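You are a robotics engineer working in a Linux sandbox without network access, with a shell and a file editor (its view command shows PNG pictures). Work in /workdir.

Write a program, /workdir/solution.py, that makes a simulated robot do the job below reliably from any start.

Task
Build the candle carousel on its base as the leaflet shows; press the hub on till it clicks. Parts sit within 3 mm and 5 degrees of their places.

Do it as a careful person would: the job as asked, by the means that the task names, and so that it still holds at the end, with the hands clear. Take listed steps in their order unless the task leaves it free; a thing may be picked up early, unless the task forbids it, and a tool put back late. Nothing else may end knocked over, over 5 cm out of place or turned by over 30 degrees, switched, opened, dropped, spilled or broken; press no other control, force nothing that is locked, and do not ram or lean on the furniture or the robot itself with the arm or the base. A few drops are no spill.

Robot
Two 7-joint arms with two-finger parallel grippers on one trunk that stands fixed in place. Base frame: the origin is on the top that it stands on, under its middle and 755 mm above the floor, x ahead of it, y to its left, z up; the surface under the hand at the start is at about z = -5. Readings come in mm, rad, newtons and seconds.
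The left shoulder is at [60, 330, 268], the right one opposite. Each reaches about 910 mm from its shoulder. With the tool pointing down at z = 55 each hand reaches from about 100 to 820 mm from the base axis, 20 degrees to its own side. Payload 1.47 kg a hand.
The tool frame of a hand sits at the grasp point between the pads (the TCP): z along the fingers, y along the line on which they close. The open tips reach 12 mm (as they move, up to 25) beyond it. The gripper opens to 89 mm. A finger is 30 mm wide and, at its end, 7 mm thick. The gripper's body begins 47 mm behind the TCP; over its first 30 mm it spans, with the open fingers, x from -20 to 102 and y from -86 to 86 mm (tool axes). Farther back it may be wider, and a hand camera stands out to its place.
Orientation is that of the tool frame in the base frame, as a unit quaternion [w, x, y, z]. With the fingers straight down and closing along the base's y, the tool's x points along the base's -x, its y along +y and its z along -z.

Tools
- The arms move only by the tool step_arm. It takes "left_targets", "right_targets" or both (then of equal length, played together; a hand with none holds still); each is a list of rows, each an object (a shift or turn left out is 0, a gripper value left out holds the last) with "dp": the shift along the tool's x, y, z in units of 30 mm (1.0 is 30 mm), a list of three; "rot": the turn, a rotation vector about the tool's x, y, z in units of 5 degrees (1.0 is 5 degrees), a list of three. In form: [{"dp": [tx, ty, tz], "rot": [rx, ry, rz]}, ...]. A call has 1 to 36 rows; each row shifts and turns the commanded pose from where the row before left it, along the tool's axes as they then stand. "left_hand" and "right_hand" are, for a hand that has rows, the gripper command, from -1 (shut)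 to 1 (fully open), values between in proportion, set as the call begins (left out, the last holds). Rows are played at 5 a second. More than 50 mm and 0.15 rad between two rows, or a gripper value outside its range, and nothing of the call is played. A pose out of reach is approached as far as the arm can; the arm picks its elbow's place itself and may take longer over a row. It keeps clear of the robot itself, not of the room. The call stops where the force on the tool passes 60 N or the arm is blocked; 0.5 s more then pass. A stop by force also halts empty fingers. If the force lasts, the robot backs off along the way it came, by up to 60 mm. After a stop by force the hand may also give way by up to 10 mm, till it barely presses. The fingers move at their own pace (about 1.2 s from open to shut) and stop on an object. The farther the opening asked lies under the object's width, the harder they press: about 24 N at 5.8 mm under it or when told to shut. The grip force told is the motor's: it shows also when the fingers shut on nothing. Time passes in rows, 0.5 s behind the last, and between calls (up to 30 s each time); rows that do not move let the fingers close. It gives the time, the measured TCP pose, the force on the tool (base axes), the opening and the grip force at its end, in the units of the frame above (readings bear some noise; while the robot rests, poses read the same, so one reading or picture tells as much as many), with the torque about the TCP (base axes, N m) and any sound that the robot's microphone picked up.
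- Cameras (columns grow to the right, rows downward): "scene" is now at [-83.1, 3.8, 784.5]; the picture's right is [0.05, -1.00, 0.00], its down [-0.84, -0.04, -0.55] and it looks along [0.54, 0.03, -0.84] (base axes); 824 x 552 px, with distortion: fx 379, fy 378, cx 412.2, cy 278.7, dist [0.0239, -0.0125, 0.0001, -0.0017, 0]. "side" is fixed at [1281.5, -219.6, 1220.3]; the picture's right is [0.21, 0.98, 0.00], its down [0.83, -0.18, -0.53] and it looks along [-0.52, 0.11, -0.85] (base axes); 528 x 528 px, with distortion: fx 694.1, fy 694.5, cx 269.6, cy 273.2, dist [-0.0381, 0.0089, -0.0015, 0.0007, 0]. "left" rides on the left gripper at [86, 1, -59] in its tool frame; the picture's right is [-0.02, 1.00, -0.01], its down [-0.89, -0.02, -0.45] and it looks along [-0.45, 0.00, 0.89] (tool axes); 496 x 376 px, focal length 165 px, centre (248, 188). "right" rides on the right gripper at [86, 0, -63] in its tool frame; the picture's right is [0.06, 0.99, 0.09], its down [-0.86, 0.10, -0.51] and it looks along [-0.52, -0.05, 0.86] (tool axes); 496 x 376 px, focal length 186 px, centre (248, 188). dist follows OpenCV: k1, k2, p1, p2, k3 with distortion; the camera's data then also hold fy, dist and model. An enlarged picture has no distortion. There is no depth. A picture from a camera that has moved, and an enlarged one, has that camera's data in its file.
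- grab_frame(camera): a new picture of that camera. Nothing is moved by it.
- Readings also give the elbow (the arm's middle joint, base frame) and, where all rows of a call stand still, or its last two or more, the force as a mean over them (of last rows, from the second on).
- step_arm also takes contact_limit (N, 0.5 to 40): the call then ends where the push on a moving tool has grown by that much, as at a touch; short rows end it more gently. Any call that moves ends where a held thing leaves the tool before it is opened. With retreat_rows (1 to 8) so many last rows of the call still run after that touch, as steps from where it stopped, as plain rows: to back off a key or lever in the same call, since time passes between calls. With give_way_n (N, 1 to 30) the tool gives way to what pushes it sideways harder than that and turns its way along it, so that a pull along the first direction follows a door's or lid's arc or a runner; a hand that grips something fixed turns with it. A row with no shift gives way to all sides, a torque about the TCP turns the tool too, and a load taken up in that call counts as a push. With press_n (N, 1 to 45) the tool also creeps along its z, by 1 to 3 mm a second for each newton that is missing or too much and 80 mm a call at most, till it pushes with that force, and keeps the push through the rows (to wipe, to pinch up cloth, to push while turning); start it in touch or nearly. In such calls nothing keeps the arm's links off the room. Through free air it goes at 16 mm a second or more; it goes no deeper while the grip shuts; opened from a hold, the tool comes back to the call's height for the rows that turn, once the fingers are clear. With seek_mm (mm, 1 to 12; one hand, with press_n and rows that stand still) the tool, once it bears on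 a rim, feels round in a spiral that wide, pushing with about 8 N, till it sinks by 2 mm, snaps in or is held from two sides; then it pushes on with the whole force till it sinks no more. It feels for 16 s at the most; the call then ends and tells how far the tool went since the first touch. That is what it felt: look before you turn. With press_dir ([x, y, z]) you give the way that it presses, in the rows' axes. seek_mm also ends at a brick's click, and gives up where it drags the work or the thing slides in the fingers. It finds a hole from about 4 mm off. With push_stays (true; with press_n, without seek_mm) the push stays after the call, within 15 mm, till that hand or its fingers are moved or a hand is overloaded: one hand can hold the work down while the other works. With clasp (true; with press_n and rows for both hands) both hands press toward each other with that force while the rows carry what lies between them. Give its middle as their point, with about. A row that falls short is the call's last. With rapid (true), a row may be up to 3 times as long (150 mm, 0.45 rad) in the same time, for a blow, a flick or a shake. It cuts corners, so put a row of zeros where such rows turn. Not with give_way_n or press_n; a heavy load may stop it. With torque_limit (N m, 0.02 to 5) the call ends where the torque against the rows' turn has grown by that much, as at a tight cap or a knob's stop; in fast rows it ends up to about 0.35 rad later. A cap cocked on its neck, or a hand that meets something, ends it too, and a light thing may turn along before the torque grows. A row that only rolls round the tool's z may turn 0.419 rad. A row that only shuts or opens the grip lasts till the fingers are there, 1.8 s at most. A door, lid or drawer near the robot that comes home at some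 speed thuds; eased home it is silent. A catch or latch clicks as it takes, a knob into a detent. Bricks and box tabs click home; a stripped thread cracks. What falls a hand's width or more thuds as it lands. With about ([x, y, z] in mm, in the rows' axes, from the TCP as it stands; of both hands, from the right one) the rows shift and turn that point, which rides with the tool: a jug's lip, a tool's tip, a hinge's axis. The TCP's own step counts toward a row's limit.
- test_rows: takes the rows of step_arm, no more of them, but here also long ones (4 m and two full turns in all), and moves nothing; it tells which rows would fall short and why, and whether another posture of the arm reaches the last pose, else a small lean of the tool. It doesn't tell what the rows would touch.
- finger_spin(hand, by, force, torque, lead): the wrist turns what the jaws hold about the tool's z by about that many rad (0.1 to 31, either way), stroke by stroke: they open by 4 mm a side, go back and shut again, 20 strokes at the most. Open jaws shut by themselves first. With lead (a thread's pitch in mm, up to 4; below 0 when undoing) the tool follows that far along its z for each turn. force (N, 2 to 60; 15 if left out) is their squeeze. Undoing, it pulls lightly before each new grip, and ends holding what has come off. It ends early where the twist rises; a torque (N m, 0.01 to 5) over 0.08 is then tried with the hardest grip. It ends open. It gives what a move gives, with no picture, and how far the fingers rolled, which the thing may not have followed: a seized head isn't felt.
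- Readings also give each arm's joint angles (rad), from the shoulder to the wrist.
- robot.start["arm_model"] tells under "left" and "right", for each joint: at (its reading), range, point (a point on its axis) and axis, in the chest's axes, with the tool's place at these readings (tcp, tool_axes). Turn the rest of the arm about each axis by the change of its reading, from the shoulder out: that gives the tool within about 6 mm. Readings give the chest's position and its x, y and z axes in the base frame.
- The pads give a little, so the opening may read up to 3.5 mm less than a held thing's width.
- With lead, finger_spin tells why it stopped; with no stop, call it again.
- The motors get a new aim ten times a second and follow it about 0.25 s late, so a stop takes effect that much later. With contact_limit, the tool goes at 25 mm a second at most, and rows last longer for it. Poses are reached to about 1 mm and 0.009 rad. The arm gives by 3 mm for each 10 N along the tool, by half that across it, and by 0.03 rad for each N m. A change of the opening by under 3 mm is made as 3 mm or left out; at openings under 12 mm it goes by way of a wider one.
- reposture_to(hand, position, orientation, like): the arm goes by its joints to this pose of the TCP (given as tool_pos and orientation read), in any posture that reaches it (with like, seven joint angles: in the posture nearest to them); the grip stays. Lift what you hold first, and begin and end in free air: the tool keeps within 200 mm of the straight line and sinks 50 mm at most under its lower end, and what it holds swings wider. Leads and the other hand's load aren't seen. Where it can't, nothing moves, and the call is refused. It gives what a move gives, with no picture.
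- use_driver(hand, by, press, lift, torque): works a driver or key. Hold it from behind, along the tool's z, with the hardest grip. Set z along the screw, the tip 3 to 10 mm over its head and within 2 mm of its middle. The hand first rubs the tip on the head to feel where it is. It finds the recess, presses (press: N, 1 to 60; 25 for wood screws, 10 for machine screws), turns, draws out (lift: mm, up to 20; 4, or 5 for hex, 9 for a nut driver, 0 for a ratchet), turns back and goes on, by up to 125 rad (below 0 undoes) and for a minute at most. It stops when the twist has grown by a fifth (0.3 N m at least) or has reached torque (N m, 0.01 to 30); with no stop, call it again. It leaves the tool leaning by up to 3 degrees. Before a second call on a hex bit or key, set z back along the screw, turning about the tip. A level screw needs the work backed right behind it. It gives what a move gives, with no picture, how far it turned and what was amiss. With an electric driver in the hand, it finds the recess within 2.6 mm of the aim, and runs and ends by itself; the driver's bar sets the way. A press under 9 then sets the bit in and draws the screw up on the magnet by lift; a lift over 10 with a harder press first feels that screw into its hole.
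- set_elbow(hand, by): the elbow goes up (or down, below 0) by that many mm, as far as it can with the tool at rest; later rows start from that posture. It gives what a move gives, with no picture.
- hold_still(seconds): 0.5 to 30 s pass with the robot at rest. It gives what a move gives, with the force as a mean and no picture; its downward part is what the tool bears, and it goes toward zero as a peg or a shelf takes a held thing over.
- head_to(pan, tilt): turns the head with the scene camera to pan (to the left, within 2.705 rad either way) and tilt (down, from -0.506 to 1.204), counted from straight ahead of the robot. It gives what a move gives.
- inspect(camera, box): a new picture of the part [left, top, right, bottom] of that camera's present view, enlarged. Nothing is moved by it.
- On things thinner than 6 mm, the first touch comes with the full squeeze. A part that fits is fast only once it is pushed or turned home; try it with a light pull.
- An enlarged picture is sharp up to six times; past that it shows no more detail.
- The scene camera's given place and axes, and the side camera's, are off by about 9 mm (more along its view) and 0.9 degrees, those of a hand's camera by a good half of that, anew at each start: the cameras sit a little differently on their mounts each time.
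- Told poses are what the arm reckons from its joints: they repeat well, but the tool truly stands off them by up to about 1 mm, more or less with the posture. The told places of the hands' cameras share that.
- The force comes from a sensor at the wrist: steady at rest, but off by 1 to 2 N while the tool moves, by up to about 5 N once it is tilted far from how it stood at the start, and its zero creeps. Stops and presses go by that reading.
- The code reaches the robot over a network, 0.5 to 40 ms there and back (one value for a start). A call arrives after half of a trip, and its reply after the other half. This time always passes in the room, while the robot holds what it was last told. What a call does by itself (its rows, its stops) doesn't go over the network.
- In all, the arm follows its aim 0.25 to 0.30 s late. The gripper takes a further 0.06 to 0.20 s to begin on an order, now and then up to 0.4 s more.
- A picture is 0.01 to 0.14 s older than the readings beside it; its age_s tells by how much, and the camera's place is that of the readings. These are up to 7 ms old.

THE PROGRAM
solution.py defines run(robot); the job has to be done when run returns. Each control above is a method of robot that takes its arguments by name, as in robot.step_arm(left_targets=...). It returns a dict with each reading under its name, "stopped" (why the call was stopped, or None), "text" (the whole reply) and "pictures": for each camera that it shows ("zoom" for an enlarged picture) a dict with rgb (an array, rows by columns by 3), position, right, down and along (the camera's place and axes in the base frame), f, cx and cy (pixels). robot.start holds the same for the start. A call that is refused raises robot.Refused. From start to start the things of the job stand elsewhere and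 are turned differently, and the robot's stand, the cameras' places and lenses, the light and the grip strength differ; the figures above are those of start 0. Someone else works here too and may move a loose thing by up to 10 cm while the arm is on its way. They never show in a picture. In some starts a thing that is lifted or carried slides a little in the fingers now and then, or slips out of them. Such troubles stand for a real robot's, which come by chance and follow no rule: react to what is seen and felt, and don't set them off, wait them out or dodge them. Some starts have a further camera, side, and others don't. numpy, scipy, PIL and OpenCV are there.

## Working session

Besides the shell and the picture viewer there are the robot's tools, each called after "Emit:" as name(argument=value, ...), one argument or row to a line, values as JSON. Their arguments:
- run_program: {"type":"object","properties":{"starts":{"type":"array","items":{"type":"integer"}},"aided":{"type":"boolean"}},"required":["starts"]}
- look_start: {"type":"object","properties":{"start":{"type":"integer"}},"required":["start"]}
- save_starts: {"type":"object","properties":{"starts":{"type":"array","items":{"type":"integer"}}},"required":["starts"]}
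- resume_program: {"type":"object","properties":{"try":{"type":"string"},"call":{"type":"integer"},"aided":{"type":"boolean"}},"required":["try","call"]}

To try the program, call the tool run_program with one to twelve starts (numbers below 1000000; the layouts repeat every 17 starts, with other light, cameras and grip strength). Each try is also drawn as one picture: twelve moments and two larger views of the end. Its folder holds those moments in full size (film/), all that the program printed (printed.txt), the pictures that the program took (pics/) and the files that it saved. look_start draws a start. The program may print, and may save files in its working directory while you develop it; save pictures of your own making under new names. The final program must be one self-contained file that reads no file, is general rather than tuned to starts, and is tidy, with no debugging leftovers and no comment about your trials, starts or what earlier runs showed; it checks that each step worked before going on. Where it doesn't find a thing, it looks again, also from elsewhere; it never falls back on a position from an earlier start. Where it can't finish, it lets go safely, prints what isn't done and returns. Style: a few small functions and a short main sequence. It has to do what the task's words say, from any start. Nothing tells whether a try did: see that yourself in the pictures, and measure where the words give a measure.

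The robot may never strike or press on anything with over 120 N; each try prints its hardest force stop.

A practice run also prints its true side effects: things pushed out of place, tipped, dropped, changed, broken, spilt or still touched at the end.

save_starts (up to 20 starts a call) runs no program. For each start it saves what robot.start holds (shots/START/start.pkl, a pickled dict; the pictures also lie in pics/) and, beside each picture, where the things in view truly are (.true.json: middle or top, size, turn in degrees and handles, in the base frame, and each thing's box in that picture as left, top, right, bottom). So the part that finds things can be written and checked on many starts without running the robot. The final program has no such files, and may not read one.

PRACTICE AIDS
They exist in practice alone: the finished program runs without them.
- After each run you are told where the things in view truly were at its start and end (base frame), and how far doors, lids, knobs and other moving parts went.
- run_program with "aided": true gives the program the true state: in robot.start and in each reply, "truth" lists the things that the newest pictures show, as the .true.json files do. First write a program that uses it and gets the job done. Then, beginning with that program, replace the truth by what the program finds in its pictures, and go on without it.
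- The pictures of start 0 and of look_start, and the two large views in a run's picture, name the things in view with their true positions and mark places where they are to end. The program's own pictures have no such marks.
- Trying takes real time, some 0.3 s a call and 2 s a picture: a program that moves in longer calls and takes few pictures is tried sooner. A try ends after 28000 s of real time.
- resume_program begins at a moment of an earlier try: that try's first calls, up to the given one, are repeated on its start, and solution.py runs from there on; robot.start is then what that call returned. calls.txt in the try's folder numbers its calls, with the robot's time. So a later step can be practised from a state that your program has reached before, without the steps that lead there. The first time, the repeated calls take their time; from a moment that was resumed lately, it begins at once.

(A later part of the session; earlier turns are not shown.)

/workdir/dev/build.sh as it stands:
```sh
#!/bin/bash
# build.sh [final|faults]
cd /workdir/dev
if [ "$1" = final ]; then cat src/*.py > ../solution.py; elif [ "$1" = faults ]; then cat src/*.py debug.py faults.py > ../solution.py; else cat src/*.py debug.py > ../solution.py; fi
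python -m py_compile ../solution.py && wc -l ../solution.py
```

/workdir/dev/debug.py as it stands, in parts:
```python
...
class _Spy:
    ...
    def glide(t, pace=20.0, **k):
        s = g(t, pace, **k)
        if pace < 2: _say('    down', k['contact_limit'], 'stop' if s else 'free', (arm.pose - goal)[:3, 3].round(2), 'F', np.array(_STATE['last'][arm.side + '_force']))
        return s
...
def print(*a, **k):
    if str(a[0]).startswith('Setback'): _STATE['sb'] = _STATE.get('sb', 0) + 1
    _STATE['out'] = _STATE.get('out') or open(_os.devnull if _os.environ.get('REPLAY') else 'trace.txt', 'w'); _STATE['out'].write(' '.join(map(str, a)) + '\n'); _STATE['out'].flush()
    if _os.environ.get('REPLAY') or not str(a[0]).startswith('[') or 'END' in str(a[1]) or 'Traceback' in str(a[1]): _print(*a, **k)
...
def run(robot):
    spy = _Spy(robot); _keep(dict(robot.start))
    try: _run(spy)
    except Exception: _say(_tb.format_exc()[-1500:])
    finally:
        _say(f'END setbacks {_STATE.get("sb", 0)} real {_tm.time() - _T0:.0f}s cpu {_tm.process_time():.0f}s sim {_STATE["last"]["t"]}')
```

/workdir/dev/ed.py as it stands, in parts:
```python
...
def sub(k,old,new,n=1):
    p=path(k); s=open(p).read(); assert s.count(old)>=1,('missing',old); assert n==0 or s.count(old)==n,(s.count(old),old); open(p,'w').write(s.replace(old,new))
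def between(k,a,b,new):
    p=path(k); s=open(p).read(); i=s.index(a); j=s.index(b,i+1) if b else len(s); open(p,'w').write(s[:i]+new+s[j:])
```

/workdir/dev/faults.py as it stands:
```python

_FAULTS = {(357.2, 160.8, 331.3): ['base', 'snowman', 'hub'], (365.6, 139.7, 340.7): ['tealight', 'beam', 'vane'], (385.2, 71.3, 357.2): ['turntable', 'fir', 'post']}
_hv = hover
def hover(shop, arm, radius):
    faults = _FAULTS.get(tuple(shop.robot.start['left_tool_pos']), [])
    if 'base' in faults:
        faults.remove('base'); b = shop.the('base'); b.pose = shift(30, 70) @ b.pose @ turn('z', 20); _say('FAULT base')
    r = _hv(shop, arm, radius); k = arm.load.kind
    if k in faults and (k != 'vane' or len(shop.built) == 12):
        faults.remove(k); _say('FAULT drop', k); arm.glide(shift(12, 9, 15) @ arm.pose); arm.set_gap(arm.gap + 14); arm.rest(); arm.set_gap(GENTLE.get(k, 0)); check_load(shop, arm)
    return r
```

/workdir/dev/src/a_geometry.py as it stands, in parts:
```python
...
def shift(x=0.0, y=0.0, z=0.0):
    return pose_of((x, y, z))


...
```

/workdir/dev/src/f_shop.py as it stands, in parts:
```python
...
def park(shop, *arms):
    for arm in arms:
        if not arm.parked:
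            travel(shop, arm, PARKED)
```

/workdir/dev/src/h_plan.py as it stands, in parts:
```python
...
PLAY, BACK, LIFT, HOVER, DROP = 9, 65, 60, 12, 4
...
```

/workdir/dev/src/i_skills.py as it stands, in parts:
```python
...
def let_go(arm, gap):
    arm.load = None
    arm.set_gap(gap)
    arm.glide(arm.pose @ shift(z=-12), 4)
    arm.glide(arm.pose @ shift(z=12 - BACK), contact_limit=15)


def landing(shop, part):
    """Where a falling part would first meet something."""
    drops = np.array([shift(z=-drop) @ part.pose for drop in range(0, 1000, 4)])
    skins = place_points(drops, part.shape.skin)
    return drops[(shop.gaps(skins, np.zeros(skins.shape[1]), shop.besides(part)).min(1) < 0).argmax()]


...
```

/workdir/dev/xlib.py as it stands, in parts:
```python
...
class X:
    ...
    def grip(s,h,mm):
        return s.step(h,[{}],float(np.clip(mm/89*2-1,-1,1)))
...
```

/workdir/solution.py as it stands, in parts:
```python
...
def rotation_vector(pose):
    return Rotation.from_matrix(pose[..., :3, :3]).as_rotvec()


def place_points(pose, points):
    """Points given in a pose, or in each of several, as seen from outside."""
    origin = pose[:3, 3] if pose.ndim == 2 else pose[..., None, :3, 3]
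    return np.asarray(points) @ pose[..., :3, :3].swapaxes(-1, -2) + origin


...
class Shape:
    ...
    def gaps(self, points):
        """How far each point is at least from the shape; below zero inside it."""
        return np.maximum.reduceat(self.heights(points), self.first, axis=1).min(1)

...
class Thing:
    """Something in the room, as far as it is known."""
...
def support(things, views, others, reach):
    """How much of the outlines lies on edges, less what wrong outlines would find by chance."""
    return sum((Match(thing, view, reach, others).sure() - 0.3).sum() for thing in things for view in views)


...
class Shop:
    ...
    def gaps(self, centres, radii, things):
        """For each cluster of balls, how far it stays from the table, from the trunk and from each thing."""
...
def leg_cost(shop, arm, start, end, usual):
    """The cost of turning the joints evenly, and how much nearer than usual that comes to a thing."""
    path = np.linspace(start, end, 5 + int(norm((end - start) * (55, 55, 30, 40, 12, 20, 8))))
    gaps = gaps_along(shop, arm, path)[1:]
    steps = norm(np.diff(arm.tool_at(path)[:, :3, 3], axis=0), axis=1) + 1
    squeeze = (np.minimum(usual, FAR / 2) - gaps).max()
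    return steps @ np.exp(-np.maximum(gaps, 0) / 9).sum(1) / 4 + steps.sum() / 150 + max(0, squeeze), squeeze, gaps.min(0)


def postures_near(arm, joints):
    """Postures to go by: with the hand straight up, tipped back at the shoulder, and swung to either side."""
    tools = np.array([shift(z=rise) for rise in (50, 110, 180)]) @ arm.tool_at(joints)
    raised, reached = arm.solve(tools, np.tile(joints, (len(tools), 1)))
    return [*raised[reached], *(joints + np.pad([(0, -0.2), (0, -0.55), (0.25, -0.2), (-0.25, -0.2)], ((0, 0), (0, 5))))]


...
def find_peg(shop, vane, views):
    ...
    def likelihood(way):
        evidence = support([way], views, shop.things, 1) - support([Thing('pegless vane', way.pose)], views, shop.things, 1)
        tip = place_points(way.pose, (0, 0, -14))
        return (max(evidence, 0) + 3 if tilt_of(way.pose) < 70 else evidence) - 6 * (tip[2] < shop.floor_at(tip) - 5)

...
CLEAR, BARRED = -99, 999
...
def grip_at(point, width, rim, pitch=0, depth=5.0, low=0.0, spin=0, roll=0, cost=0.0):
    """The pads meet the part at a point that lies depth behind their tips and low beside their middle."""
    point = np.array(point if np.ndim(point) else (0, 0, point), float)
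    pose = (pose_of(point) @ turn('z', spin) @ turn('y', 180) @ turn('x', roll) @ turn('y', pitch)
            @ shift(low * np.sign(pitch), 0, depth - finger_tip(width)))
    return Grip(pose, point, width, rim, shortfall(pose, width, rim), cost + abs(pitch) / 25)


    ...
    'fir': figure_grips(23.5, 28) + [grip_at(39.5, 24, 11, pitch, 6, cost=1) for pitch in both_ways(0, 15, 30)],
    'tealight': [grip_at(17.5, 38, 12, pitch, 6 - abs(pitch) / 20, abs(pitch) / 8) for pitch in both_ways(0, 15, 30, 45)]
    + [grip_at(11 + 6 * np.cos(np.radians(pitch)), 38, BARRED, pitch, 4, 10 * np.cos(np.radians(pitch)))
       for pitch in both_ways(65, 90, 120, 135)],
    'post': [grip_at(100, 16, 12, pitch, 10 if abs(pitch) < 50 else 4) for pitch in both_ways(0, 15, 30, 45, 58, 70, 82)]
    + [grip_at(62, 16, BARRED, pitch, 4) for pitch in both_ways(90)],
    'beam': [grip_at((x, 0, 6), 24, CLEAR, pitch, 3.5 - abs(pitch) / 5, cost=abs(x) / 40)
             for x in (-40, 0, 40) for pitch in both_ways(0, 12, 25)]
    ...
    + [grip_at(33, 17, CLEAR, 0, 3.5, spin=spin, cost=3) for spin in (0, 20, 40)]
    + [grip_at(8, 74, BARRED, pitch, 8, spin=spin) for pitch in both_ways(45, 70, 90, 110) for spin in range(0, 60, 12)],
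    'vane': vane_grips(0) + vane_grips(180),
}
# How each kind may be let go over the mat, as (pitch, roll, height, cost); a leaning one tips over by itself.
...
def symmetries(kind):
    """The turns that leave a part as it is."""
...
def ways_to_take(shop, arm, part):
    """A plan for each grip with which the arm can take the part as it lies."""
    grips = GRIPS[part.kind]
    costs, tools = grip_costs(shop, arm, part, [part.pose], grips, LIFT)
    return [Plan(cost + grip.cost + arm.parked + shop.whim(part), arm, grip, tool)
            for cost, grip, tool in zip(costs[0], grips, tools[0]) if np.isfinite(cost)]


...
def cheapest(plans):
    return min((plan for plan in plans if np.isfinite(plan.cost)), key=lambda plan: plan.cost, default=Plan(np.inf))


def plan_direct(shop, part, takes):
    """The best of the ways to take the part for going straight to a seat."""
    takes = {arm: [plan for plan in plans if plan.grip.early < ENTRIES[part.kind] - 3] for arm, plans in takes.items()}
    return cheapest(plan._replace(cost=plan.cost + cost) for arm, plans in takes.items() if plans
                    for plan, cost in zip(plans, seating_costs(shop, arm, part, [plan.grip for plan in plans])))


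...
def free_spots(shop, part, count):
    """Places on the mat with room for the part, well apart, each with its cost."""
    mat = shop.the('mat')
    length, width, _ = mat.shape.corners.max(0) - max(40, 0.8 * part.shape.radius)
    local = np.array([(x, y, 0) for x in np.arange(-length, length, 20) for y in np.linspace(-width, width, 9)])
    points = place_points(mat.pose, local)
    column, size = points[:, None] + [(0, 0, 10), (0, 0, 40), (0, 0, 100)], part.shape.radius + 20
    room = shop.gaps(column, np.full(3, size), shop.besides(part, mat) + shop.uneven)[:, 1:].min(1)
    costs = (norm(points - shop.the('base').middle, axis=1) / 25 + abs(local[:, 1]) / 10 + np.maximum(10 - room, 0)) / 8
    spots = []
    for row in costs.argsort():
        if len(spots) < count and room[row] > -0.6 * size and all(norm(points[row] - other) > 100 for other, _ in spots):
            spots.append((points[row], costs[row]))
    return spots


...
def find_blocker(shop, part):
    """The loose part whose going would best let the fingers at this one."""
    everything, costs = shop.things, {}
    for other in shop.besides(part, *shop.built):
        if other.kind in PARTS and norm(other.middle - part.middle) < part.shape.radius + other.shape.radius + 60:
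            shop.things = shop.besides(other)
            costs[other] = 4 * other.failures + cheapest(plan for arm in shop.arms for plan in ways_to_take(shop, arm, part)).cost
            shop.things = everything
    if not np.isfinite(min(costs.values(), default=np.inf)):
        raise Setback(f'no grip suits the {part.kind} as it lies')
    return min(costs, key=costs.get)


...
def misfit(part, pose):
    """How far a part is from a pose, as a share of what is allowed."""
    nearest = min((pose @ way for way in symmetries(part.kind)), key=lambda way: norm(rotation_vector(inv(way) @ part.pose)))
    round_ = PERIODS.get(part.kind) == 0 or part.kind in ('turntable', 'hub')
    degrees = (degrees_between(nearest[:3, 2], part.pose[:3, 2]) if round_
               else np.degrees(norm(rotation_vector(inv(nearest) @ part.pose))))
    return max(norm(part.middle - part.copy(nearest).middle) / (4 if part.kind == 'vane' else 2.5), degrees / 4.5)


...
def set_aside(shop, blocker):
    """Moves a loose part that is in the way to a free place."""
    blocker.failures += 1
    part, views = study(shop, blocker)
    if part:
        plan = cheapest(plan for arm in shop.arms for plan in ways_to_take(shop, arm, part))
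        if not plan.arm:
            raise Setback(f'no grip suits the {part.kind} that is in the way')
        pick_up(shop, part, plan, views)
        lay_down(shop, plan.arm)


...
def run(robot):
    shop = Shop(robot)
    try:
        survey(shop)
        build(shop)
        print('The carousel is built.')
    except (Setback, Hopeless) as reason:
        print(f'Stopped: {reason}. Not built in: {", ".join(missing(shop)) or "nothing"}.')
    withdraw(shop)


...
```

```bash
cd /workdir/dev && cat ed.py && python - <<'EOF'
from ed import *
sub('f', """    return steps @ np.exp(-np.maximum(gaps, 0) / 9).sum(1) / 4 + steps.sum() / 150 + max(0, squeeze), squeeze, gaps.min(0)
""", """    cost = steps @ np.exp(-np.maximum(gaps, 0) / 9).sum(1) / 4 + steps.sum() / 150 + max(0, squeeze)
    return cost, squeeze, gaps.min(0)
""")
sub('f', '''    """The cost of turning the joints evenly, and how much nearer than usual that comes to a thing."""''',
 '''    """The cost of turning the joints evenly, how much nearer than usual that comes to a thing, and the least gaps."""''')
sub('f', """    return [*raised[reached], *(joints + np.pad([(0, -0.2), (0, -0.55), (0.25, -0.2), (-0.25, -0.2)], ((0, 0), (0, 5))))]
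""", """    at_shoulder = np.pad([(0, -0.2), (0, -0.55), (0.25, -0.2), (-0.25, -0.2)], ((0, 0), (0, 5)))
    return [*raised[reached], *(joints + at_shoulder)]
""")
sub('g', """        evidence = support([way], views, shop.things, 1) - support([Thing('pegless vane', way.pose)], views, shop.things, 1)
        tip = place_points(way.pose, (0, 0, -14))
""", """        pegless, tip = Thing('pegless vane', way.pose), place_points(way.pose, (0, 0, -14))
        evidence = support([way], views, shop.things, 1) - support([pegless], views, shop.things, 1)
""")
sub('h', """    'tealight': [grip_at(17.5, 38, 12, pitch, 6 - abs(pitch) / 20, abs(pitch) / 8) for pitch in both_ways(0, 15, 30, 45)]
""", """    'tealight': [grip_at(17.5, 38, 12, pitch, 6 - abs(pitch) / 20, abs(pitch) / 8)
                 for pitch in both_ways(0, 15, 30, 45)]
""")
sub('h', """    'post': [grip_at(100, 16, 12, pitch, 10 if abs(pitch) < 50 else 4) for pitch in both_ways(0, 15, 30, 45, 58, 70, 82)]
""", """    'post': [grip_at(100, 16, 12, pitch, 10 if abs(pitch) < 50 else 4)
             for pitch in both_ways(0, 15, 30, 45, 58, 70, 82)]
""")
sub('h', """    + [grip_at(8, 74, BARRED, pitch, 8, spin=spin) for pitch in both_ways(45, 70, 90, 110) for spin in range(0, 60, 12)],
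""", """    + [grip_at(8, 74, BARRED, pitch, 8, spin=spin)
       for pitch in both_ways(45, 70, 90, 110) for spin in range(0, 60, 12)],
""")
sub('h', """        if len(spots) < count and room[row] > -0.6 * size and all(norm(points[row] - other) > 100 for other, _ in spots):
""", """        apart = all(norm(points[row] - other) > 100 for other, _ in spots)
        if len(spots) < count and room[row] > -0.6 * size and apart:
""")
sub('h', """            costs[other] = 4 * other.failures + cheapest(plan for arm in shop.arms for plan in ways_to_take(shop, arm, part)).cost
""", """            costs[other] = 4 * other.failures + easiest_take(shop, part).cost
""")
sub('h', """def plan_direct(shop, part, takes):""", """def easiest_take(shop, part):
    return cheapest(plan for arm in shop.arms for plan in ways_to_take(shop, arm, part))


def plan_direct(shop, part, takes):""")
sub('i', """        plan = cheapest(plan for arm in shop.arms for plan in ways_to_take(shop, arm, part))
""", """        plan = easiest_take(shop, part)
""")
sub('i', """    nearest = min((pose @ way for way in symmetries(part.kind)), key=lambda way: norm(rotation_vector(inv(way) @ part.pose)))
""", """    nearest = min(pose @ symmetries(part.kind), key=lambda way: norm(rotation_vector(inv(way) @ part.pose)))
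""")
sub('i', """    except (Setback, Hopeless) as reason:""", """    except (Setback, Hopeless, robot.Refused) as reason:""")
EOF
awk 'length > 120 {print FILENAME": "FNR": "length}' src/*.py; ./build.sh final; python -m pyflakes ../solution.py 2>&1 | head; python - <<'EOF'
import ast,re,collections
src=open('/workdir/solution.py').read()
t=ast.parse(src)
names=collections.Counter(re.findall(r'[A-Za-z_]\w*',src))
for n in ast.walk(t):
    if isinstance(n,(ast.FunctionDef,ast.ClassDef)) and names[n.name]<2: print('unused def',n.name)
    if isinstance(n,ast.FunctionDef):
        st=set();ld=set()
        for m in ast.walk(n):
            if isinstance(m,ast.Name):(st if isinstance(m.ctx,ast.Store) else ld).add(m.id)
            if isinstance(m,ast.arg): st.add(m.arg)
        for x in st-ld:
            if x not in('_','self'): print('unused local',n.name,x)
for n in t.body:
    if isinstance(n,ast.Assign):
        for m in ast.walk(n.targets[0]):
            if isinstance(m,ast.Name) and names[m.id]<2: print('unused global',m.id)
attrs=collections.Counter((n.attr,type(n.ctx).__name__) for n in ast.walk(t) if isinstance(n,ast.Attribute))
for (a,c) in attrs:
    if c=='Store' and (a,'Load') not in attrs: print('attr never read',a)
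EOF
grep -n -i "start\b\|trial\|earlier run\|debug" ../solution.py | grep -v "robot.start\|(start\|start\[" | head -30; grep -n "def locate\|locate" debug.py
```

```text
"""tiny edit helper: sub(file, old, new), between(file, start, end, new)"""
import glob
def path(k): return glob.glob(f'/workdir/dev/src/{k}_*.py')[0] if len(k)==1 else '/workdir/dev/'+k
def sub(k,old,new,n=1):
    p=path(k); s=open(p).read(); assert s.count(old)>=1,('missing',old); assert n==0 or s.count(old)==n,(s.count(old),old); open(p,'w').write(s.replace(old,new))
def between(k,a,b,new):
    p=path(k); s=open(p).read(); i=s.index(a); j=s.index(b,i+1) if b else len(s); open(p,'w').write(s[:i]+new+s[j:])
2012 ../solution.py
python3.13: No module named pyflakes
unused def run
208:    count = 1 + int(np.ceil(norm(np.subtract(end, start)) / radius / pitch))
949:def leg_cost(shop, arm, start, end, usual):
967:def leg_ends(shop, arm, start, end):
972:    return leg_ends(shop, arm, start, middle) + leg_ends(shop, arm, middle, end)
1790:    start = arm.pose
1791:    if not arm.glide(shift(z=18) @ start, 4, contact_limit=15):
1792:        arm.glide(shift(z=LIFT) @ start, 14)
63:@_after('locate')
```

```bash
cd /workdir/dev && python - <<'EOF'
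from ed import *
between('i', 'def withdraw(shop):', 'def run(robot):', '''def set_down_here(shop):
    """Lowers what cannot be taken anywhere onto whatever is under it."""
    for arm in shop.arms:
        if arm.load:
            arm.glide(shift(z=-6) @ landing(shop, arm.load) @ arm.hold, 2, contact_limit=4)
            let_go(arm, arm.grip.width + PLAY)


def withdraw(shop):
    """Leaves the hands empty and clear of the work."""
    for step in free_hands, free_hands, set_down_here, lambda _: park(shop, *shop.arms):
        try:
            step(shop)
        except (Setback, shop.robot.Refused) as setback:
            print(f'Setback: {setback}.')


''')
EOF
sed -n 55,80p debug.py; ./build.sh
```

```text
    for t in shop.things:
        for u in v.project(Match(t, v, 1, shop.things).points): cv2.circle(im, u.round().astype(int).tolist(), 1, (255, 0, 255), -1)
    cv2.imwrite(f'd{_N[0]:04d}_stock.jpg', np.rot90(im))
@_after('study')
def _(r, shop, guess):
    _say('study', _desc(guess), '->', _desc(r[0]) if r[0] else None, f"{_STATE['dt']:.1f}s"); _pic('study_' + guess.kind, r[1], shop.things + ([] if r[0] else [guess]), shop.things)
def _views(views): return [(cv2.imencode('.png', v.rgb)[1], v.pose, v.focal, v.centre, [(b.centres, b.radii) for b in v.blockers]) for v in views]
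def _things(shop): return [(t.kind, t.pose, t.shape.pieces if t.kind == 'mat' else None) for t in shop.things]
@_after('locate')
def _(r, shop, guess, views, *a, **k):
    if a: _say('  anyhow', _desc(r))
    elif not _os.environ.get('REPLAY'): _pk.dump((_views(views), _things(shop), shop.floor, (guess.kind, guess.pose), (r.pose, r.score)), open(f'case{_N[0]:04d}.pk', 'wb'))
@_after('plan_direct')
def _(r, shop, part, *a):
    if _STATE.get('pn') == _N[0]: return
    _STATE['pn'] = _N[0]
    if not r.arm: return _say('plan none', {k.side: len(v) for k, v in a[0].items()})
    e = Rotation.from_matrix((turn('y', 180) @ r.grip.pose)[:3, :3]).as_euler('ZXY', degrees=True)
    _say(f'plan {r.cost:.1f} {r.arm.side} at{r.grip.point} spin/roll/pitch{e.round()} early{r.grip.early:.1f} lean{180 - tilt_of(r.tool):.0f}', f"{_STATE['dt']:.1f}s")
@_after('take_hold')
def _(r, shop, part, plan, *a): _say('held', _desc(part), 'gap', plan.arm.gap, 'off', (plan.arm.pose - plan.tool)[:3, 3].round(1), 'q', plan.arm.joints)
_fc = follow_carousel
def follow_carousel(shop, views, *a, **k):
    b = shop.the('base').pose; an = rotor_angle(shop) if shop.built else 0
    try: _fc(shop, views, *a, **k)
    except Astray: _pic('astray', views[:3], [shop.the('base'), *shop.built], shop.things); raise
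2145 ../solution.py
```

```bash
cd /workdir/dev && sed -i "s/    if a: _say('  anyhow', _desc(r))/    if a or k: _say('  anyhow', _desc(r))/" debug.py && ./build.sh
```

```text
2145 ../solution.py
```

Emit:
run_program(
  starts=[204,206,216,218,220,205,207,208,209,210,211,212],
)

```text
start 204: the program did not end by itself; ended at 10 s after 15 calls; force stops 0; side effects: none; picture: runs/033_start204/film.png
truly, at the start (base frame, mm): carousel base middle [454.0, -78.0, 31.0], turned -59.0 degrees; carousel turntable middle [232.0, 214.0, 75.0], turned -160.0 degrees; carousel fir middle [386.0, 57.0, 48.0], turned 120.0 degrees; carousel snowman middle [351.0, 118.0, 43.0], turned 120.0 degrees; tealight middle [427.0, 168.0, 18.0], turned -51.0 degrees; carousel post middle [325.0, 22.0, 73.0], turned 120.0 degrees; tealight middle [374.0, 234.0, 18.0], turned 17.0 degrees; carousel post middle [290.0, 83.0, 73.0], turned 120.0 degrees; carousel beam middle [486.0, 179.0, 20.0], turned -60.0 degrees; carousel vane middle [683.0, -195.0, 25.0], turned -60.0 degrees; carousel vane middle [605.0, -240.0, 25.0], turned -60.0 degrees; carousel vane middle [493.0, -276.0, 13.0], turned -15.0 degrees; carousel vane middle [781.0, -277.0, 15.0], turned 147.0 degrees; carousel vane middle [677.0, -366.0, 25.0], turned -60.0 degrees; carousel vane middle [600.0, -411.0, 25.0], turned -60.0 degrees; vane hub middle [400.0, 341.0, 32.0], turned -91.0 degrees
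truly, at the end (base frame, mm): carousel base middle [454.0, -78.0, 31.0], turned -59.0 degrees; carousel turntable middle [232.0, 214.0, 75.0], turned -160.0 degrees; carousel fir middle [386.0, 57.0, 48.0], turned 120.0 degrees; carousel snowman middle [351.0, 118.0, 43.0], turned 120.0 degrees; tealight middle [427.0, 168.0, 18.0], turned -51.0 degrees; carousel post middle [325.0, 22.0, 73.0], turned 120.0 degrees; tealight middle [374.0, 234.0, 18.0], turned 17.0 degrees; carousel post middle [290.0, 83.0, 73.0], turned 120.0 degrees; carousel beam middle [486.0, 179.0, 20.0], turned -60.0 degrees; carousel vane middle [683.0, -195.0, 25.0], turned -60.0 degrees; carousel vane middle [605.0, -240.0, 25.0], turned -60.0 degrees; carousel vane middle [493.0, -276.0, 13.0], turned -15.0 degrees; carousel vane middle [781.0, -277.0, 15.0], turned 147.0 degrees; carousel vane middle [677.0, -366.0, 25.0], turned -60.0 degrees; carousel vane middle [600.0, -411.0, 25.0], turned -60.0 degrees; vane hub middle [400.0, 341.0, 32.0], turned -91.0 degrees

start 206: the program ran to its end; ended at 1364 s after 775 calls; force stops 0; side effects: none; picture: runs/033_start206/film.png
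truly, at the start (base frame, mm): carousel base middle [502.0, -71.0, 33.0], turned -168.0 degrees; carousel turntable middle [435.0, 336.0, 77.0], turned -69.0 degrees; carousel fir middle [704.0, -76.0, 45.0], turned -145.0 degrees; carousel snowman middle [671.0, 32.0, 40.0], turned 131.0 degrees; tealight middle [570.0, 168.0, 19.0], turned 177.0 degrees; carousel post middle [422.0, 71.0, 74.0], turned 82.0 degrees; tealight middle [396.0, 182.0, 19.0], turned -98.0 degrees; carousel post middle [408.0, 140.0, 74.0], turned 28.0 degrees; carousel beam middle [611.0, 187.0, 22.0], turned 116.0 degrees; carousel vane middle [727.0, -213.0, 17.0], turned 125.0 degrees; carousel vane middle [606.0, -265.0, 26.0], turned -78.0 degrees; carousel vane middle [465.0, -314.0, 10.0], turned -79.0 degrees; carousel vane middle [724.0, -388.0, 26.0], turned -78.0 degrees; carousel vane middle [636.0, -407.0, 26.0], turned -78.0 degrees; carousel vane middle [548.0, -426.0, 26.0], turned -78.0 degrees; vane hub middle [584.0, 354.0, 34.0], turned -178.0 degrees
truly, at the end (base frame, mm): carousel base middle [502.0, -71.0, 33.0], turned -168.0 degrees; carousel turntable middle [502.0, -72.0, 109.0], turned 12.0 degrees; carousel fir middle [469.0, -79.0, 78.0], turned -131.0 degrees; carousel snowman middle [536.0, -64.0, 73.0], turned 72.0 degrees; tealight middle [488.0, 1.0, 37.0], turned -130.0 degrees; carousel post middle [434.0, -86.0, 89.0], turned -170.0 degrees; tealight middle [518.0, -144.0, 37.0], turned -65.0 degrees; carousel post middle [571.0, -57.0, 89.0], turned -33.0 degrees; carousel beam middle [503.0, -72.0, 145.0], turned -168.0 degrees; carousel vane middle [454.0, -18.0, 179.0], turned 132.0 degrees; carousel vane middle [550.0, -125.0, 179.0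], turned -48.0 degrees; carousel vane middle [573.0, -57.0, 178.0], turned 12.0 degrees; carousel vane middle [432.0, -87.0, 179.0], turned -168.0 degrees; carousel vane middle [524.0, -3.0, 179.0], turned 72.0 degrees; carousel vane middle [480.0, -140.0, 179.0], turned -108.0 degrees; vane hub middle [502.0, -72.0, 186.0], turned -168.0 degrees
The carousel is built.
[775] END setbacks 0 real 2142s cpu 198s sim 1364.5

start 216: the program ran to its end; ended at 1443 s after 855 calls; force stops 0; side effects: none; picture: runs/033_start216/film.png
truly, at the start (base frame, mm): carousel base middle [441.0, -67.0, 30.0], turned 137.0 degrees; carousel turntable middle [189.0, 139.0, 74.0], turned 177.0 degrees; carousel fir middle [309.0, 108.0, 43.0], turned -133.0 degrees; carousel snowman middle [549.0, 68.0, 38.0], turned -35.0 degrees; tealight middle [380.0, 164.0, 17.0], turned 111.0 degrees; carousel post middle [270.0, 24.0, 72.0], turned 129.0 degrees; tealight middle [313.0, 203.0, 17.0], turned 137.0 degrees; carousel post middle [226.0, 79.0, 72.0], turned -26.0 degrees; carousel beam middle [415.0, 215.0, 19.0], turned -48.0 degrees; carousel vane middle [655.0, -138.0, 24.0], turned -51.0 degrees; carousel vane middle [585.0, -194.0, 24.0], turned -51.0 degrees; carousel vane middle [486.0, -245.0, 12.0], turned 12.0 degrees; carousel vane middle [781.0, -245.0, 12.0], turned -115.0 degrees; carousel vane middle [675.0, -308.0, 24.0], turned -51.0 degrees; carousel vane middle [605.0, -364.0, 24.0], turned -51.0 degrees; vane hub middle [249.0, 238.0, 31.0], turned -158.0 degrees
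truly, at the end (base frame, mm): carousel base middle [441.0, -66.0, 30.0], turned 137.0 degrees; carousel turntable middle [441.0, -66.0, 106.0], turned 135.0 degrees; carousel fir middle [466.0, -90.0, 76.0], turned -163.0 degrees; carousel snowman middle [417.0, -42.0, 71.0], turned 53.0 degrees; tealight middle [391.0, -121.0, 35.0], turned -60.0 degrees; carousel post middle [390.0, -19.0, 86.0], turned 99.0 degrees; tealight middle [491.0, -12.0, 35.0], turned 51.0 degrees; carousel post middle [492.0, -114.0, 86.0], turned 66.0 degrees; carousel beam middle [442.0, -67.0, 142.0], turned -43.0 degrees; carousel vane middle [459.0, 4.0, 176.0], turned 76.0 degrees; carousel vane middle [493.0, -116.0, 176.0], turned -44.0 degrees; carousel vane middle [423.0, -136.0, 176.0], turned -104.0 degrees; carousel vane middle [511.0, -47.0, 176.0], turned 16.0 degrees; carousel vane middle [390.0, -16.0, 176.0], turned 136.0 degrees; carousel vane middle [372.0, -85.0, 176.0], turned -164.0 degrees; vane hub middle [441.0, -66.0, 184.0], turned 136.0 degrees
Setback: the hub has slipped out of the fingers.
The carousel is built.
[855] END setbacks 1 real 2335s cpu 226s sim 1442.6

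start 218: the program ran to its end; ended at 1540 s after 907 calls; force stops 0; side effects: none; picture: runs/033_start218/film.png
truly, at the start (base frame, mm): carousel base middle [520.0, -91.0, 33.0], turned 109.0 degrees; carousel turntable middle [350.0, 239.0, 77.0], turned -130.0 degrees; carousel fir middle [434.0, 59.0, 45.0], turned 164.0 degrees; carousel snowman middle [528.0, 60.0, 40.0], turned -180.0 degrees; tealight middle [510.0, 149.0, 20.0], turned 29.0 degrees; carousel post middle [394.0, 52.0, 74.0], turned -32.0 degrees; tealight middle [479.0, 211.0, 20.0], turned 9.0 degrees; carousel post middle [378.0, 120.0, 74.0], turned 15.0 degrees; carousel beam middle [594.0, 155.0, 22.0], turned 103.0 degrees; carousel vane middle [679.0, -53.0, 12.0], turned 107.0 degrees; carousel vane middle [584.0, -281.0, 26.0], turned -77.0 degrees; carousel vane middle [496.0, -301.0, 26.0], turned -77.0 degrees; carousel vane middle [753.0, -371.0, 11.0], turned -101.0 degrees; carousel vane middle [617.0, -422.0, 26.0], turned -77.0 degrees; carousel vane middle [531.0, -415.0, 24.0], turned 60.0 degrees; vane hub middle [532.0, 336.0, 34.0], turned 124.0 degrees
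truly, at the end (base frame, mm): carousel base middle [520.0, -91.0, 33.0], turned 109.0 degrees; carousel turntable middle [521.0, -91.0, 109.0], turned 109.0 degrees; carousel fir middle [532.0, -123.0, 78.0], turned -57.0 degrees; carousel snowman middle [509.0, -59.0, 73.0], turned -115.0 degrees; tealight middle [450.0, -115.0, 37.0], turned -103.0 degrees; carousel post middle [498.0, -25.0, 89.0], turned -61.0 degrees; tealight middle [591.0, -67.0, 37.0], turned -26.0 degrees; carousel post middle [543.0, -157.0, 89.0], turned -134.0 degrees; carousel beam middle [521.0, -91.0, 145.0], turned 109.0 degrees; carousel vane middle [474.0, -146.0, 179.0], turned -130.0 degrees; carousel vane middle [591.0, -104.0, 179.0], turned -10.0 degrees; carousel vane middle [496.0, -23.0, 179.0], turned 110.0 degrees; carousel vane middle [567.0, -36.0, 179.0], turned 50.0 degrees; carousel vane middle [545.0, -159.0, 179.0], turned -70.0 degrees; carousel vane middle [450.0, -78.0, 179.0], turned 170.0 degrees; vane hub middle [521.0, -91.0, 186.0], turned -10.0 degrees
Setback: the turntable has slipped out of the fingers.
Setback: the fir has slipped out of the fingers.
Setback: stopped (left hand): the held thing left the tool; the commanded pose is now the measured one.
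Setback: the post has slipped out of the fingers.
The carousel is built.
[907] END setbacks 4 real 2427s cpu 255s sim 1540.2

start 220: the program ran to its end; ended at 330 s after 156 calls; force stops 0; side effects: none; picture: runs/033_start220/film.png
truly, at the start (base frame, mm): carousel base middle [569.0, -32.0, 32.0], turned 93.0 degrees; carousel turntable middle [442.0, 321.0, 76.0], turned 40.0 degrees; carousel fir middle [512.0, 133.0, 49.0], turned 100.0 degrees; carousel snowman middle [452.0, 261.0, 20.0], turned -92.0 degrees; tealight middle [575.0, 173.0, 18.0], turned -65.0 degrees; carousel post middle [443.0, 121.0, 73.0], turned 100.0 degrees; tealight middle [558.0, 268.0, 18.0], turned -63.0 degrees; carousel post middle [430.0, 190.0, 73.0], turned 102.0 degrees; carousel beam middle [644.0, 200.0, 21.0], turned -77.0 degrees; carousel vane middle [754.0, -184.0, 10.0], turned -124.0 degrees; carousel vane middle [616.0, -221.0, 25.0], turned -80.0 degrees; carousel vane middle [527.0, -237.0, 25.0], turned -80.0 degrees; carousel vane middle [749.0, -336.0, 13.0], turned -146.0 degrees; carousel vane middle [641.0, -364.0, 25.0], turned -80.0 degrees; carousel vane middle [506.0, -425.0, 9.0], turned -67.0 degrees; vane hub middle [607.0, 339.0, 33.0], turned 63.0 degrees
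truly, at the end (base frame, mm): carousel base middle [569.0, -32.0, 32.0], turned 93.0 degrees; carousel turntable middle [569.0, -32.0, 108.0], turned 91.0 degrees; carousel fir middle [512.0, 133.0, 49.0], turned 100.0 degrees; carousel snowman middle [452.0, 263.0, 20.0], turned -93.0 degrees; tealight middle [575.0, 173.0, 18.0], turned -65.0 degrees; carousel post middle [443.0, 121.0, 73.0], turned 100.0 degrees; tealight middle [558.0, 268.0, 18.0], turned -63.0 degrees; carousel post middle [430.0, 190.0, 73.0], turned 102.0 degrees; carousel beam middle [644.0, 200.0, 21.0], turned -77.0 degrees; carousel vane middle [754.0, -184.0, 10.0], turned -124.0 degrees; carousel vane middle [616.0, -221.0, 25.0], turned -80.0 degrees; carousel vane middle [527.0, -237.0, 25.0], turned -80.0 degrees; carousel vane middle [749.0, -336.0, 13.0], turned -146.0 degrees; carousel vane middle [641.0, -364.0, 25.0], turned -80.0 degrees; carousel vane middle [506.0, -425.0, 9.0], turned -67.0 degrees; vane hub middle [607.0, 339.0, 33.0], turned 63.0 degrees
Setback: there is no clear way for the right arm.
Setback: there is no clear way for the right arm.
Setback: there is no clear way for the right arm.
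Setback: there is no clear way for the right arm.
Setback: there is no clear way for the right arm.
Setback: there is no clear way for the right arm.
Setback: there is no clear way for the right arm.
Setback: there is no clear way for the right arm.
Setback: there is no clear way for the right arm.
Setback: there is no clear way for the right arm.
Setback: there is no clear way for the right arm.
Setback: there is no clear way for the right arm.
Stopped: too many setbacks. Not built in: snowman, fir, tealight, tealight, post, post, beam, hub, vane, vane, vane, vane, vane, vane.
Setback: there is no clear way for the right arm.
Setback: there is no clear way for the right arm.
[156] END setbacks 14 real 1003s cpu 145s sim 330.1

start 205: the program ran to its end; ended at 1314 s after 771 calls; force stops 0; side effects: none; picture: runs/033_start205/film.png
truly, at the start (base frame, mm): carousel base middle [513.0, -173.0, 36.0], turned 81.0 degrees; carousel turntable middle [522.0, 174.0, 80.0], turned -180.0 degrees; carousel fir middle [542.0, -24.0, 48.0], turned 101.0 degrees; carousel snowman middle [502.0, 51.0, 43.0], turned -129.0 degrees; tealight middle [602.0, -1.0, 22.0], turned 107.0 degrees; carousel post middle [451.0, 10.0, 77.0], turned -43.0 degrees; tealight middle [618.0, 109.0, 22.0], turned -147.0 degrees; carousel post middle [461.0, 79.0, 77.0], turned 82.0 degrees; carousel beam middle [668.0, 40.0, 25.0], turned -101.0 degrees; carousel vane middle [595.0, -383.0, 29.0], turned -98.0 degrees; carousel vane middle [506.0, -370.0, 29.0], turned -98.0 degrees; carousel vane middle [417.0, -356.0, 29.0], turned -98.0 degrees; carousel vane middle [574.0, -526.0, 29.0], turned -98.0 degrees; carousel vane middle [485.0, -513.0, 29.0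], turned -98.0 degrees; carousel vane middle [396.0, -500.0, 29.0], turned -98.0 degrees; vane hub middle [702.0, 238.0, 37.0], turned 161.0 degrees
truly, at the end (base frame, mm): carousel base middle [513.0, -173.0, 36.0], turned 81.0 degrees; carousel turntable middle [513.0, -173.0, 112.0], turned -97.0 degrees; carousel fir middle [518.0, -139.0, 81.0], turned -129.0 degrees; carousel snowman middle [509.0, -206.0, 76.0], turned 143.0 degrees; tealight middle [586.0, -184.0, 40.0], turned 94.0 degrees; carousel post middle [524.0, -104.0, 92.0], turned -172.0 degrees; tealight middle [440.0, -161.0, 40.0], turned 42.0 degrees; carousel post middle [502.0, -242.0, 92.0], turned -68.0 degrees; carousel beam middle [513.0, -172.0, 148.0], turned -99.0 degrees; carousel vane middle [457.0, -128.0, 181.0], turned 142.0 degrees; carousel vane middle [570.0, -217.0, 181.0], turned -38.0 degrees; carousel vane middle [524.0, -101.0, 181.0], turned 82.0 degrees; carousel vane middle [503.0, -244.0, 181.0], turned -99.0 degrees; carousel vane middle [446.0, -199.0, 181.0], turned -159.0 degrees; carousel vane middle [580.0, -146.0, 181.0], turned 22.0 degrees; vane hub middle [513.0, -173.0, 189.0], turned -158.0 degrees
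The carousel is built.
[771] END setbacks 0 real 2127s cpu 210s sim 1314.2

start 207: the program did not end by itself; ended at 10 s after 12 calls; force stops 0; side effects: none; picture: runs/033_start207/film.png
truly, at the start (base frame, mm): carousel base middle [463.0, -73.0, 27.0], turned 131.0 degrees; carousel turntable middle [205.0, 141.0, 71.0], turned -133.0 degrees; carousel fir middle [338.0, 44.0, 44.0], turned -160.0 degrees; carousel snowman middle [363.0, 95.0, 15.0], turned 83.0 degrees; tealight middle [367.0, 127.0, 14.0], turned 177.0 degrees; carousel post middle [276.0, -28.0, 65.0], turned 109.0 degrees; tealight middle [331.0, 169.0, 14.0], turned -50.0 degrees; carousel post middle [231.0, 77.0, 65.0], turned 32.0 degrees; carousel beam middle [431.0, 184.0, 16.0], turned -59.0 degrees; carousel vane middle [673.0, -154.0, 20.0], turned -50.0 degrees; carousel vane middle [604.0, -211.0, 20.0], turned -50.0 degrees; carousel vane middle [535.0, -269.0, 20.0], turned -50.0 degrees; carousel vane middle [766.0, -265.0, 20.0], turned -50.0 degrees; carousel vane middle [697.0, -323.0, 20.0], turned -50.0 degrees; carousel vane middle [628.0, -380.0, 20.0], turned -50.0 degrees; vane hub middle [309.0, 338.0, 28.0], turned 119.0 degrees
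truly, at the end (base frame, mm): carousel base middle [463.0, -73.0, 27.0], turned 131.0 degrees; carousel turntable middle [205.0, 141.0, 71.0], turned -133.0 degrees; carousel fir middle [338.0, 44.0, 44.0], turned -160.0 degrees; carousel snowman middle [363.0, 95.0, 15.0], turned 83.0 degrees; tealight middle [367.0, 127.0, 14.0], turned 177.0 degrees; carousel post middle [276.0, -28.0, 65.0], turned 109.0 degrees; tealight middle [331.0, 169.0, 14.0], turned -50.0 degrees; carousel post middle [231.0, 77.0, 65.0], turned 32.0 degrees; carousel beam middle [431.0, 184.0, 16.0], turned -59.0 degrees; carousel vane middle [673.0, -154.0, 20.0], turned -50.0 degrees; carousel vane middle [604.0, -211.0, 20.0], turned -50.0 degrees; carousel vane middle [535.0, -269.0, 20.0], turned -50.0 degrees; carousel vane middle [766.0, -265.0, 20.0], turned -50.0 degrees; carousel vane middle [697.0, -323.0, 20.0], turned -50.0 degrees; carousel vane middle [628.0, -380.0, 20.0], turned -50.0 degrees; vane hub middle [309.0, 338.0, 28.0], turned 119.0 degrees

start 208: the program ran to its end; ended at 1433 s after 822 calls; force stops 0; side effects: none; picture: runs/033_start208/film.png
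truly, at the start (base frame, mm): carousel base middle [515.0, -101.0, 35.0], turned 88.0 degrees; carousel turntable middle [351.0, 273.0, 79.0], turned -148.0 degrees; carousel fir middle [436.0, 49.0, 48.0], turned 8.0 degrees; carousel snowman middle [537.0, 98.0, 23.0], turned 121.0 degrees; tealight middle [675.0, -32.0, 18.0], turned 132.0 degrees; carousel post middle [395.0, 61.0, 77.0], turned 58.0 degrees; tealight middle [439.0, 214.0, 22.0], turned 3.0 degrees; carousel post middle [382.0, 130.0, 77.0], turned 100.0 degrees; carousel beam middle [600.0, 154.0, 24.0], turned 100.0 degrees; carousel vane middle [706.0, -206.0, 13.0], turned 97.0 degrees; carousel vane middle [569.0, -281.0, 28.0], turned -80.0 degrees; carousel vane middle [480.0, -297.0, 28.0], turned -80.0 degrees; carousel vane middle [704.0, -419.0, 16.0], turned 154.0 degrees; carousel vane middle [595.0, -423.0, 28.0], turned -80.0 degrees; carousel vane middle [506.0, -440.0, 28.0], turned -80.0 degrees; vane hub middle [512.0, 331.0, 36.0], turned 123.0 degrees
truly, at the end (base frame, mm): carousel base middle [517.0, -101.0, 35.0], turned 89.0 degrees; carousel turntable middle [518.0, -101.0, 111.0], turned 90.0 degrees; carousel fir middle [518.0, -134.0, 81.0], turned -63.0 degrees; carousel snowman middle [518.0, -67.0, 76.0], turned -90.0 degrees; tealight middle [444.0, -99.0, 39.0], turned 75.0 degrees; carousel post middle [519.0, -31.0, 91.0], turned -177.0 degrees; tealight middle [591.0, -103.0, 39.0], turned -62.0 degrees; carousel post middle [515.0, -171.0, 91.0], turned -129.0 degrees; carousel beam middle [518.0, -101.0, 147.0], turned 88.0 degrees; carousel vane middle [579.0, -63.0, 181.0], turned 31.0 degrees; carousel vane middle [519.0, -173.0, 181.0],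 turned -89.0 degrees; carousel vane middle [516.0, -29.0, 181.0], turned 91.0 degrees; carousel vane middle [456.0, -138.0, 181.0], turned -149.0 degrees; carousel vane middle [455.0, -66.0, 181.0], turned 151.0 degrees; carousel vane middle [581.0, -135.0, 181.0], turned -29.0 degrees; vane hub middle [518.0, -101.0, 188.0], turned 151.0 degrees
Setback: the turntable has slipped out of the fingers.
The carousel is built.
[822] END setbacks 1 real 2313s cpu 246s sim 1432.6

start 209: the program ran to its end; ended at 1338 s after 728 calls; force stops 0; side effects: none; picture: runs/033_start209/film.png
truly, at the start (base frame, mm): carousel base middle [516.0, -74.0, 32.0], turned -92.0 degrees; carousel turntable middle [501.0, 325.0, 76.0], turned 129.0 degrees; carousel fir middle [643.0, -148.0, 44.0], turned -161.0 degrees; carousel snowman middle [664.0, -53.0, 39.0], turned 133.0 degrees; tealight middle [579.0, 141.0, 18.0], turned 160.0 degrees; carousel post middle [423.0, 68.0, 70.0], turned -126.0 degrees; tealight middle [616.0, 264.0, 18.0], turned 81.0 degrees; carousel post middle [438.0, 161.0, 73.0], turned -83.0 degrees; carousel beam middle [662.0, 136.0, 18.0], turned 59.0 degrees; carousel vane middle [630.0, -279.0, 25.0], turned -91.0 degrees; carousel vane middle [540.0, -277.0, 25.0], turned -91.0 degrees; carousel vane middle [450.0, -276.0, 25.0], turned -91.0 degrees; carousel vane middle [627.0, -424.0, 25.0], turned -91.0 degrees; carousel vane middle [537.0, -422.0, 25.0], turned -91.0 degrees; carousel vane middle [447.0, -421.0, 25.0], turned -91.0 degrees; vane hub middle [677.0, 333.0, 33.0], turned -73.0 degrees
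truly, at the end (base frame, mm): carousel base middle [516.0, -75.0, 32.0], turned -92.0 degrees; carousel turntable middle [516.0, -74.0, 108.0], turned 85.0 degrees; carousel fir middle [513.0, -108.0, 77.0], turned 10.0 degrees; carousel snowman middle [520.0, -41.0, 72.0], turned 77.0 degrees; tealight middle [442.0, -71.0, 36.0], turned -23.0 degrees; carousel post middle [519.0, -5.0, 88.0], turned -135.0 degrees; tealight middle [590.0, -78.0, 36.0], turned 55.0 degrees; carousel post middle [514.0, -144.0, 88.0], turned 60.0 degrees; carousel beam middle [517.0, -75.0, 144.0], turned -92.0 degrees; carousel vane middle [510.0, -146.0, 177.0], turned -95.0 degrees; carousel vane middle [457.0, -33.0, 177.0], turned 145.0 degrees; carousel vane middle [575.0, -116.0, 177.0], turned -35.0 degrees; carousel vane middle [582.0, -44.0, 177.0], turned 25.0 degrees; carousel vane middle [523.0, -3.0, 177.0], turned 85.0 degrees; carousel vane middle [451.0, -105.0, 177.0], turned -155.0 degrees; vane hub middle [516.0, -74.0, 185.0], turned -95.0 degrees
The carousel is built.
[728] END setbacks 0 real 2008s cpu 193s sim 1337.6

start 210: the program ran to its end; ended at 1545 s after 893 calls; force stops 0; side effects: none; picture: runs/033_start210/film.png
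truly, at the start (base frame, mm): carousel base middle [530.0, -134.0, 32.0], turned -106.0 degrees; carousel turntable middle [524.0, 272.0, 76.0], turned 127.0 degrees; carousel fir middle [490.0, 49.0, 44.0], turned -62.0 degrees; carousel snowman middle [583.0, 113.0, 39.0], turned -175.0 degrees; tealight middle [586.0, 59.0, 18.0], turned -167.0 degrees; carousel post middle [449.0, 61.0, 73.0], turned 86.0 degrees; tealight middle [607.0, 153.0, 18.0], turned -140.0 degrees; carousel post middle [454.0, 131.0, 73.0], turned -36.0 degrees; carousel beam middle [662.0, 94.0, 21.0], turned -102.0 degrees; carousel vane middle [706.0, -169.0, 7.0], turned -121.0 degrees; carousel vane middle [530.0, -313.0, 25.0], turned -94.0 degrees; carousel vane middle [243.0, -314.0, 4.0], turned -40.0 degrees; carousel vane middle [629.0, -374.0, 13.0], turned -175.0 degrees; carousel vane middle [519.0, -458.0, 25.0], turned -94.0 degrees; carousel vane middle [429.0, -451.0, 25.0], turned -94.0 degrees; vane hub middle [670.0, 258.0, 33.0], turned 52.0 degrees
truly, at the end (base frame, mm): carousel base middle [531.0, -134.0, 32.0], turned -106.0 degrees; carousel turntable middle [532.0, -134.0, 108.0], turned 73.0 degrees; carousel fir middle [522.0, -167.0, 77.0], turned -160.0 degrees; carousel snowman middle [542.0, -102.0, 72.0], turned -2.0 degrees; tealight middle [460.0, -115.0, 36.0], turned 9.0 degrees; carousel post middle [550.0, -67.0, 88.0], turned 124.0 degrees; tealight middle [603.0, -154.0, 36.0], turned -49.0 degrees; carousel post middle [513.0, -201.0, 88.0], turned 78.0 degrees; carousel beam middle [531.0, -134.0, 144.0], turned 75.0 degrees; carousel vane middle [462.0, -153.0, 178.0], turned -165.0 degrees; carousel vane middle [480.0, -84.0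, 178.0], turned 135.0 degrees; carousel vane middle [601.0, -115.0, 178.0], turned 15.0 degrees; carousel vane middle [550.0, -64.0, 178.0], turned 75.0 degrees; carousel vane middle [583.0, -185.0, 178.0], turned -45.0 degrees; carousel vane middle [513.0, -204.0, 178.0], turned -105.0 degrees; vane hub middle [532.0, -134.0, 185.0], turned -165.0 degrees
Setback: the turntable has slipped out of the fingers.
Setback: the turntable has slipped out of the fingers.
The carousel is built.
[893] END setbacks 2 real 2467s cpu 262s sim 1544.9

start 211: the program did not end by itself; ended at 10 s after 10 calls; force stops 0; side effects: none; picture: runs/033_start211/film.png
truly, at the start (base frame, mm): carousel base middle [537.0, -116.0, 32.0], turned 87.0 degrees; carousel turntable middle [450.0, 278.0, 76.0], turned 103.0 degrees; carousel fir middle [466.0, 3.0, 20.0], turned 176.0 degrees; carousel snowman middle [467.0, 144.0, 44.0], turned 108.0 degrees; tealight middle [549.0, 129.0, 18.0], turned -68.0 degrees; carousel post middle [395.0, 76.0, 73.0], turned 88.0 degrees; tealight middle [545.0, 207.0, 18.0], turned -171.0 degrees; carousel post middle [398.0, 146.0, 73.0], turned 0.0 degrees; carousel beam middle [623.0, 145.0, 21.0], turned -99.0 degrees; carousel vane middle [582.0, -298.0, 25.0], turned -92.0 degrees; carousel vane middle [492.0, -294.0, 25.0], turned -92.0 degrees; carousel vane middle [402.0, -291.0, 25.0], turned -92.0 degrees; carousel vane middle [577.0, -443.0, 25.0], turned -92.0 degrees; carousel vane middle [487.0, -439.0, 25.0], turned -92.0 degrees; carousel vane middle [397.0, -436.0, 25.0], turned -92.0 degrees; vane hub middle [637.0, 312.0, 33.0], turned 144.0 degrees
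truly, at the end (base frame, mm): carousel base middle [537.0, -116.0, 32.0], turned 87.0 degrees; carousel turntable middle [450.0, 278.0, 76.0], turned 103.0 degrees; carousel fir middle [466.0, 3.0, 20.0], turned 176.0 degrees; carousel snowman middle [467.0, 144.0, 44.0], turned 108.0 degrees; tealight middle [549.0, 129.0, 18.0], turned -68.0 degrees; carousel post middle [395.0, 76.0, 73.0], turned 88.0 degrees; tealight middle [545.0, 207.0, 18.0], turned -171.0 degrees; carousel post middle [398.0, 146.0, 73.0], turned 0.0 degrees; carousel beam middle [623.0, 145.0, 21.0], turned -99.0 degrees; carousel vane middle [582.0, -298.0, 25.0], turned -92.0 degrees; carousel vane middle [492.0, -294.0, 25.0], turned -92.0 degrees; carousel vane middle [402.0, -291.0, 25.0], turned -92.0 degrees; carousel vane middle [577.0, -443.0, 25.0], turned -92.0 degrees; carousel vane middle [487.0, -439.0, 25.0], turned -92.0 degrees; carousel vane middle [397.0, -436.0, 25.0], turned -92.0 degrees; vane hub middle [637.0, 312.0, 33.0], turned 144.0 degrees

start 212: the program ran to its end; ended at 1148 s after 610 calls; force stops 0; side effects: none; picture: runs/033_start212/film.png
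truly, at the start (base frame, mm): carousel base middle [463.0, -225.0, 27.0], turned 64.0 degrees; carousel turntable middle [479.0, 188.0, 71.0], turned -44.0 degrees; carousel fir middle [475.0, -86.0, 39.0], turned -25.0 degrees; carousel snowman middle [471.0, 2.0, 39.0], turned -178.0 degrees; tealight middle [535.0, -96.0, 14.0], turned -50.0 degrees; carousel post middle [385.0, -48.0, 68.0], turned -45.0 degrees; tealight middle [568.0, 20.0, 14.0], turned 135.0 degrees; carousel post middle [403.0, 20.0, 68.0], turned 75.0 degrees; carousel beam middle [610.0, -51.0, 16.0], turned 75.0 degrees; carousel vane middle [551.0, -425.0, 5.0], turned 81.0 degrees; carousel vane middle [397.0, -431.0, 20.0], turned -105.0 degrees; carousel vane middle [310.0, -408.0, 20.0], turned -105.0 degrees; carousel vane middle [446.0, -594.0, 20.0], turned -105.0 degrees; carousel vane middle [359.0, -571.0, 20.0], turned -105.0 degrees; carousel vane middle [272.0, -548.0, 20.0], turned -105.0 degrees; vane hub middle [591.0, 115.0, 28.0], turned -153.0 degrees
truly, at the end (base frame, mm): carousel base middle [463.0, -225.0, 27.0], turned 64.0 degrees; carousel turntable middle [464.0, -225.0, 103.0], turned 67.0 degrees; carousel fir middle [451.0, -256.0, 72.0], turned -150.0 degrees; carousel snowman middle [477.0, -194.0, 67.0], turned -114.0 degrees; tealight middle [397.0, -192.0, 31.0], turned 60.0 degrees; carousel post middle [494.0, -163.0, 83.0], turned 89.0 degrees; tealight middle [530.0, -258.0, 31.0], turned 135.0 degrees; carousel post middle [432.0, -288.0, 83.0], turned 165.0 degrees; carousel beam middle [464.0, -225.0, 139.0], turned 64.0 degrees; carousel vane middle [551.0, -425.0, 5.0], turned 81.0 degrees; carousel vane middle [397.0, -431.0,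 20.0], turned -105.0 degrees; carousel vane middle [310.0, -408.0, 20.0], turned -105.0 degrees; carousel vane middle [446.0, -594.0, 20.0], turned -105.0 degrees; carousel vane middle [359.0, -571.0, 20.0], turned -105.0 degrees; carousel vane middle [272.0, -548.0, 20.0], turned -105.0 degrees; vane hub middle [464.0, -225.0, 180.0], turned 68.0 degrees
Setback: there is no clear way for the right arm.
Setback: there is no clear way for the right arm.
Stopped: no loose vane is to be seen. Not built in: vane, vane, vane, vane, vane, vane.
[610] END setbacks 2 real 1884s cpu 244s sim 1148.5
```

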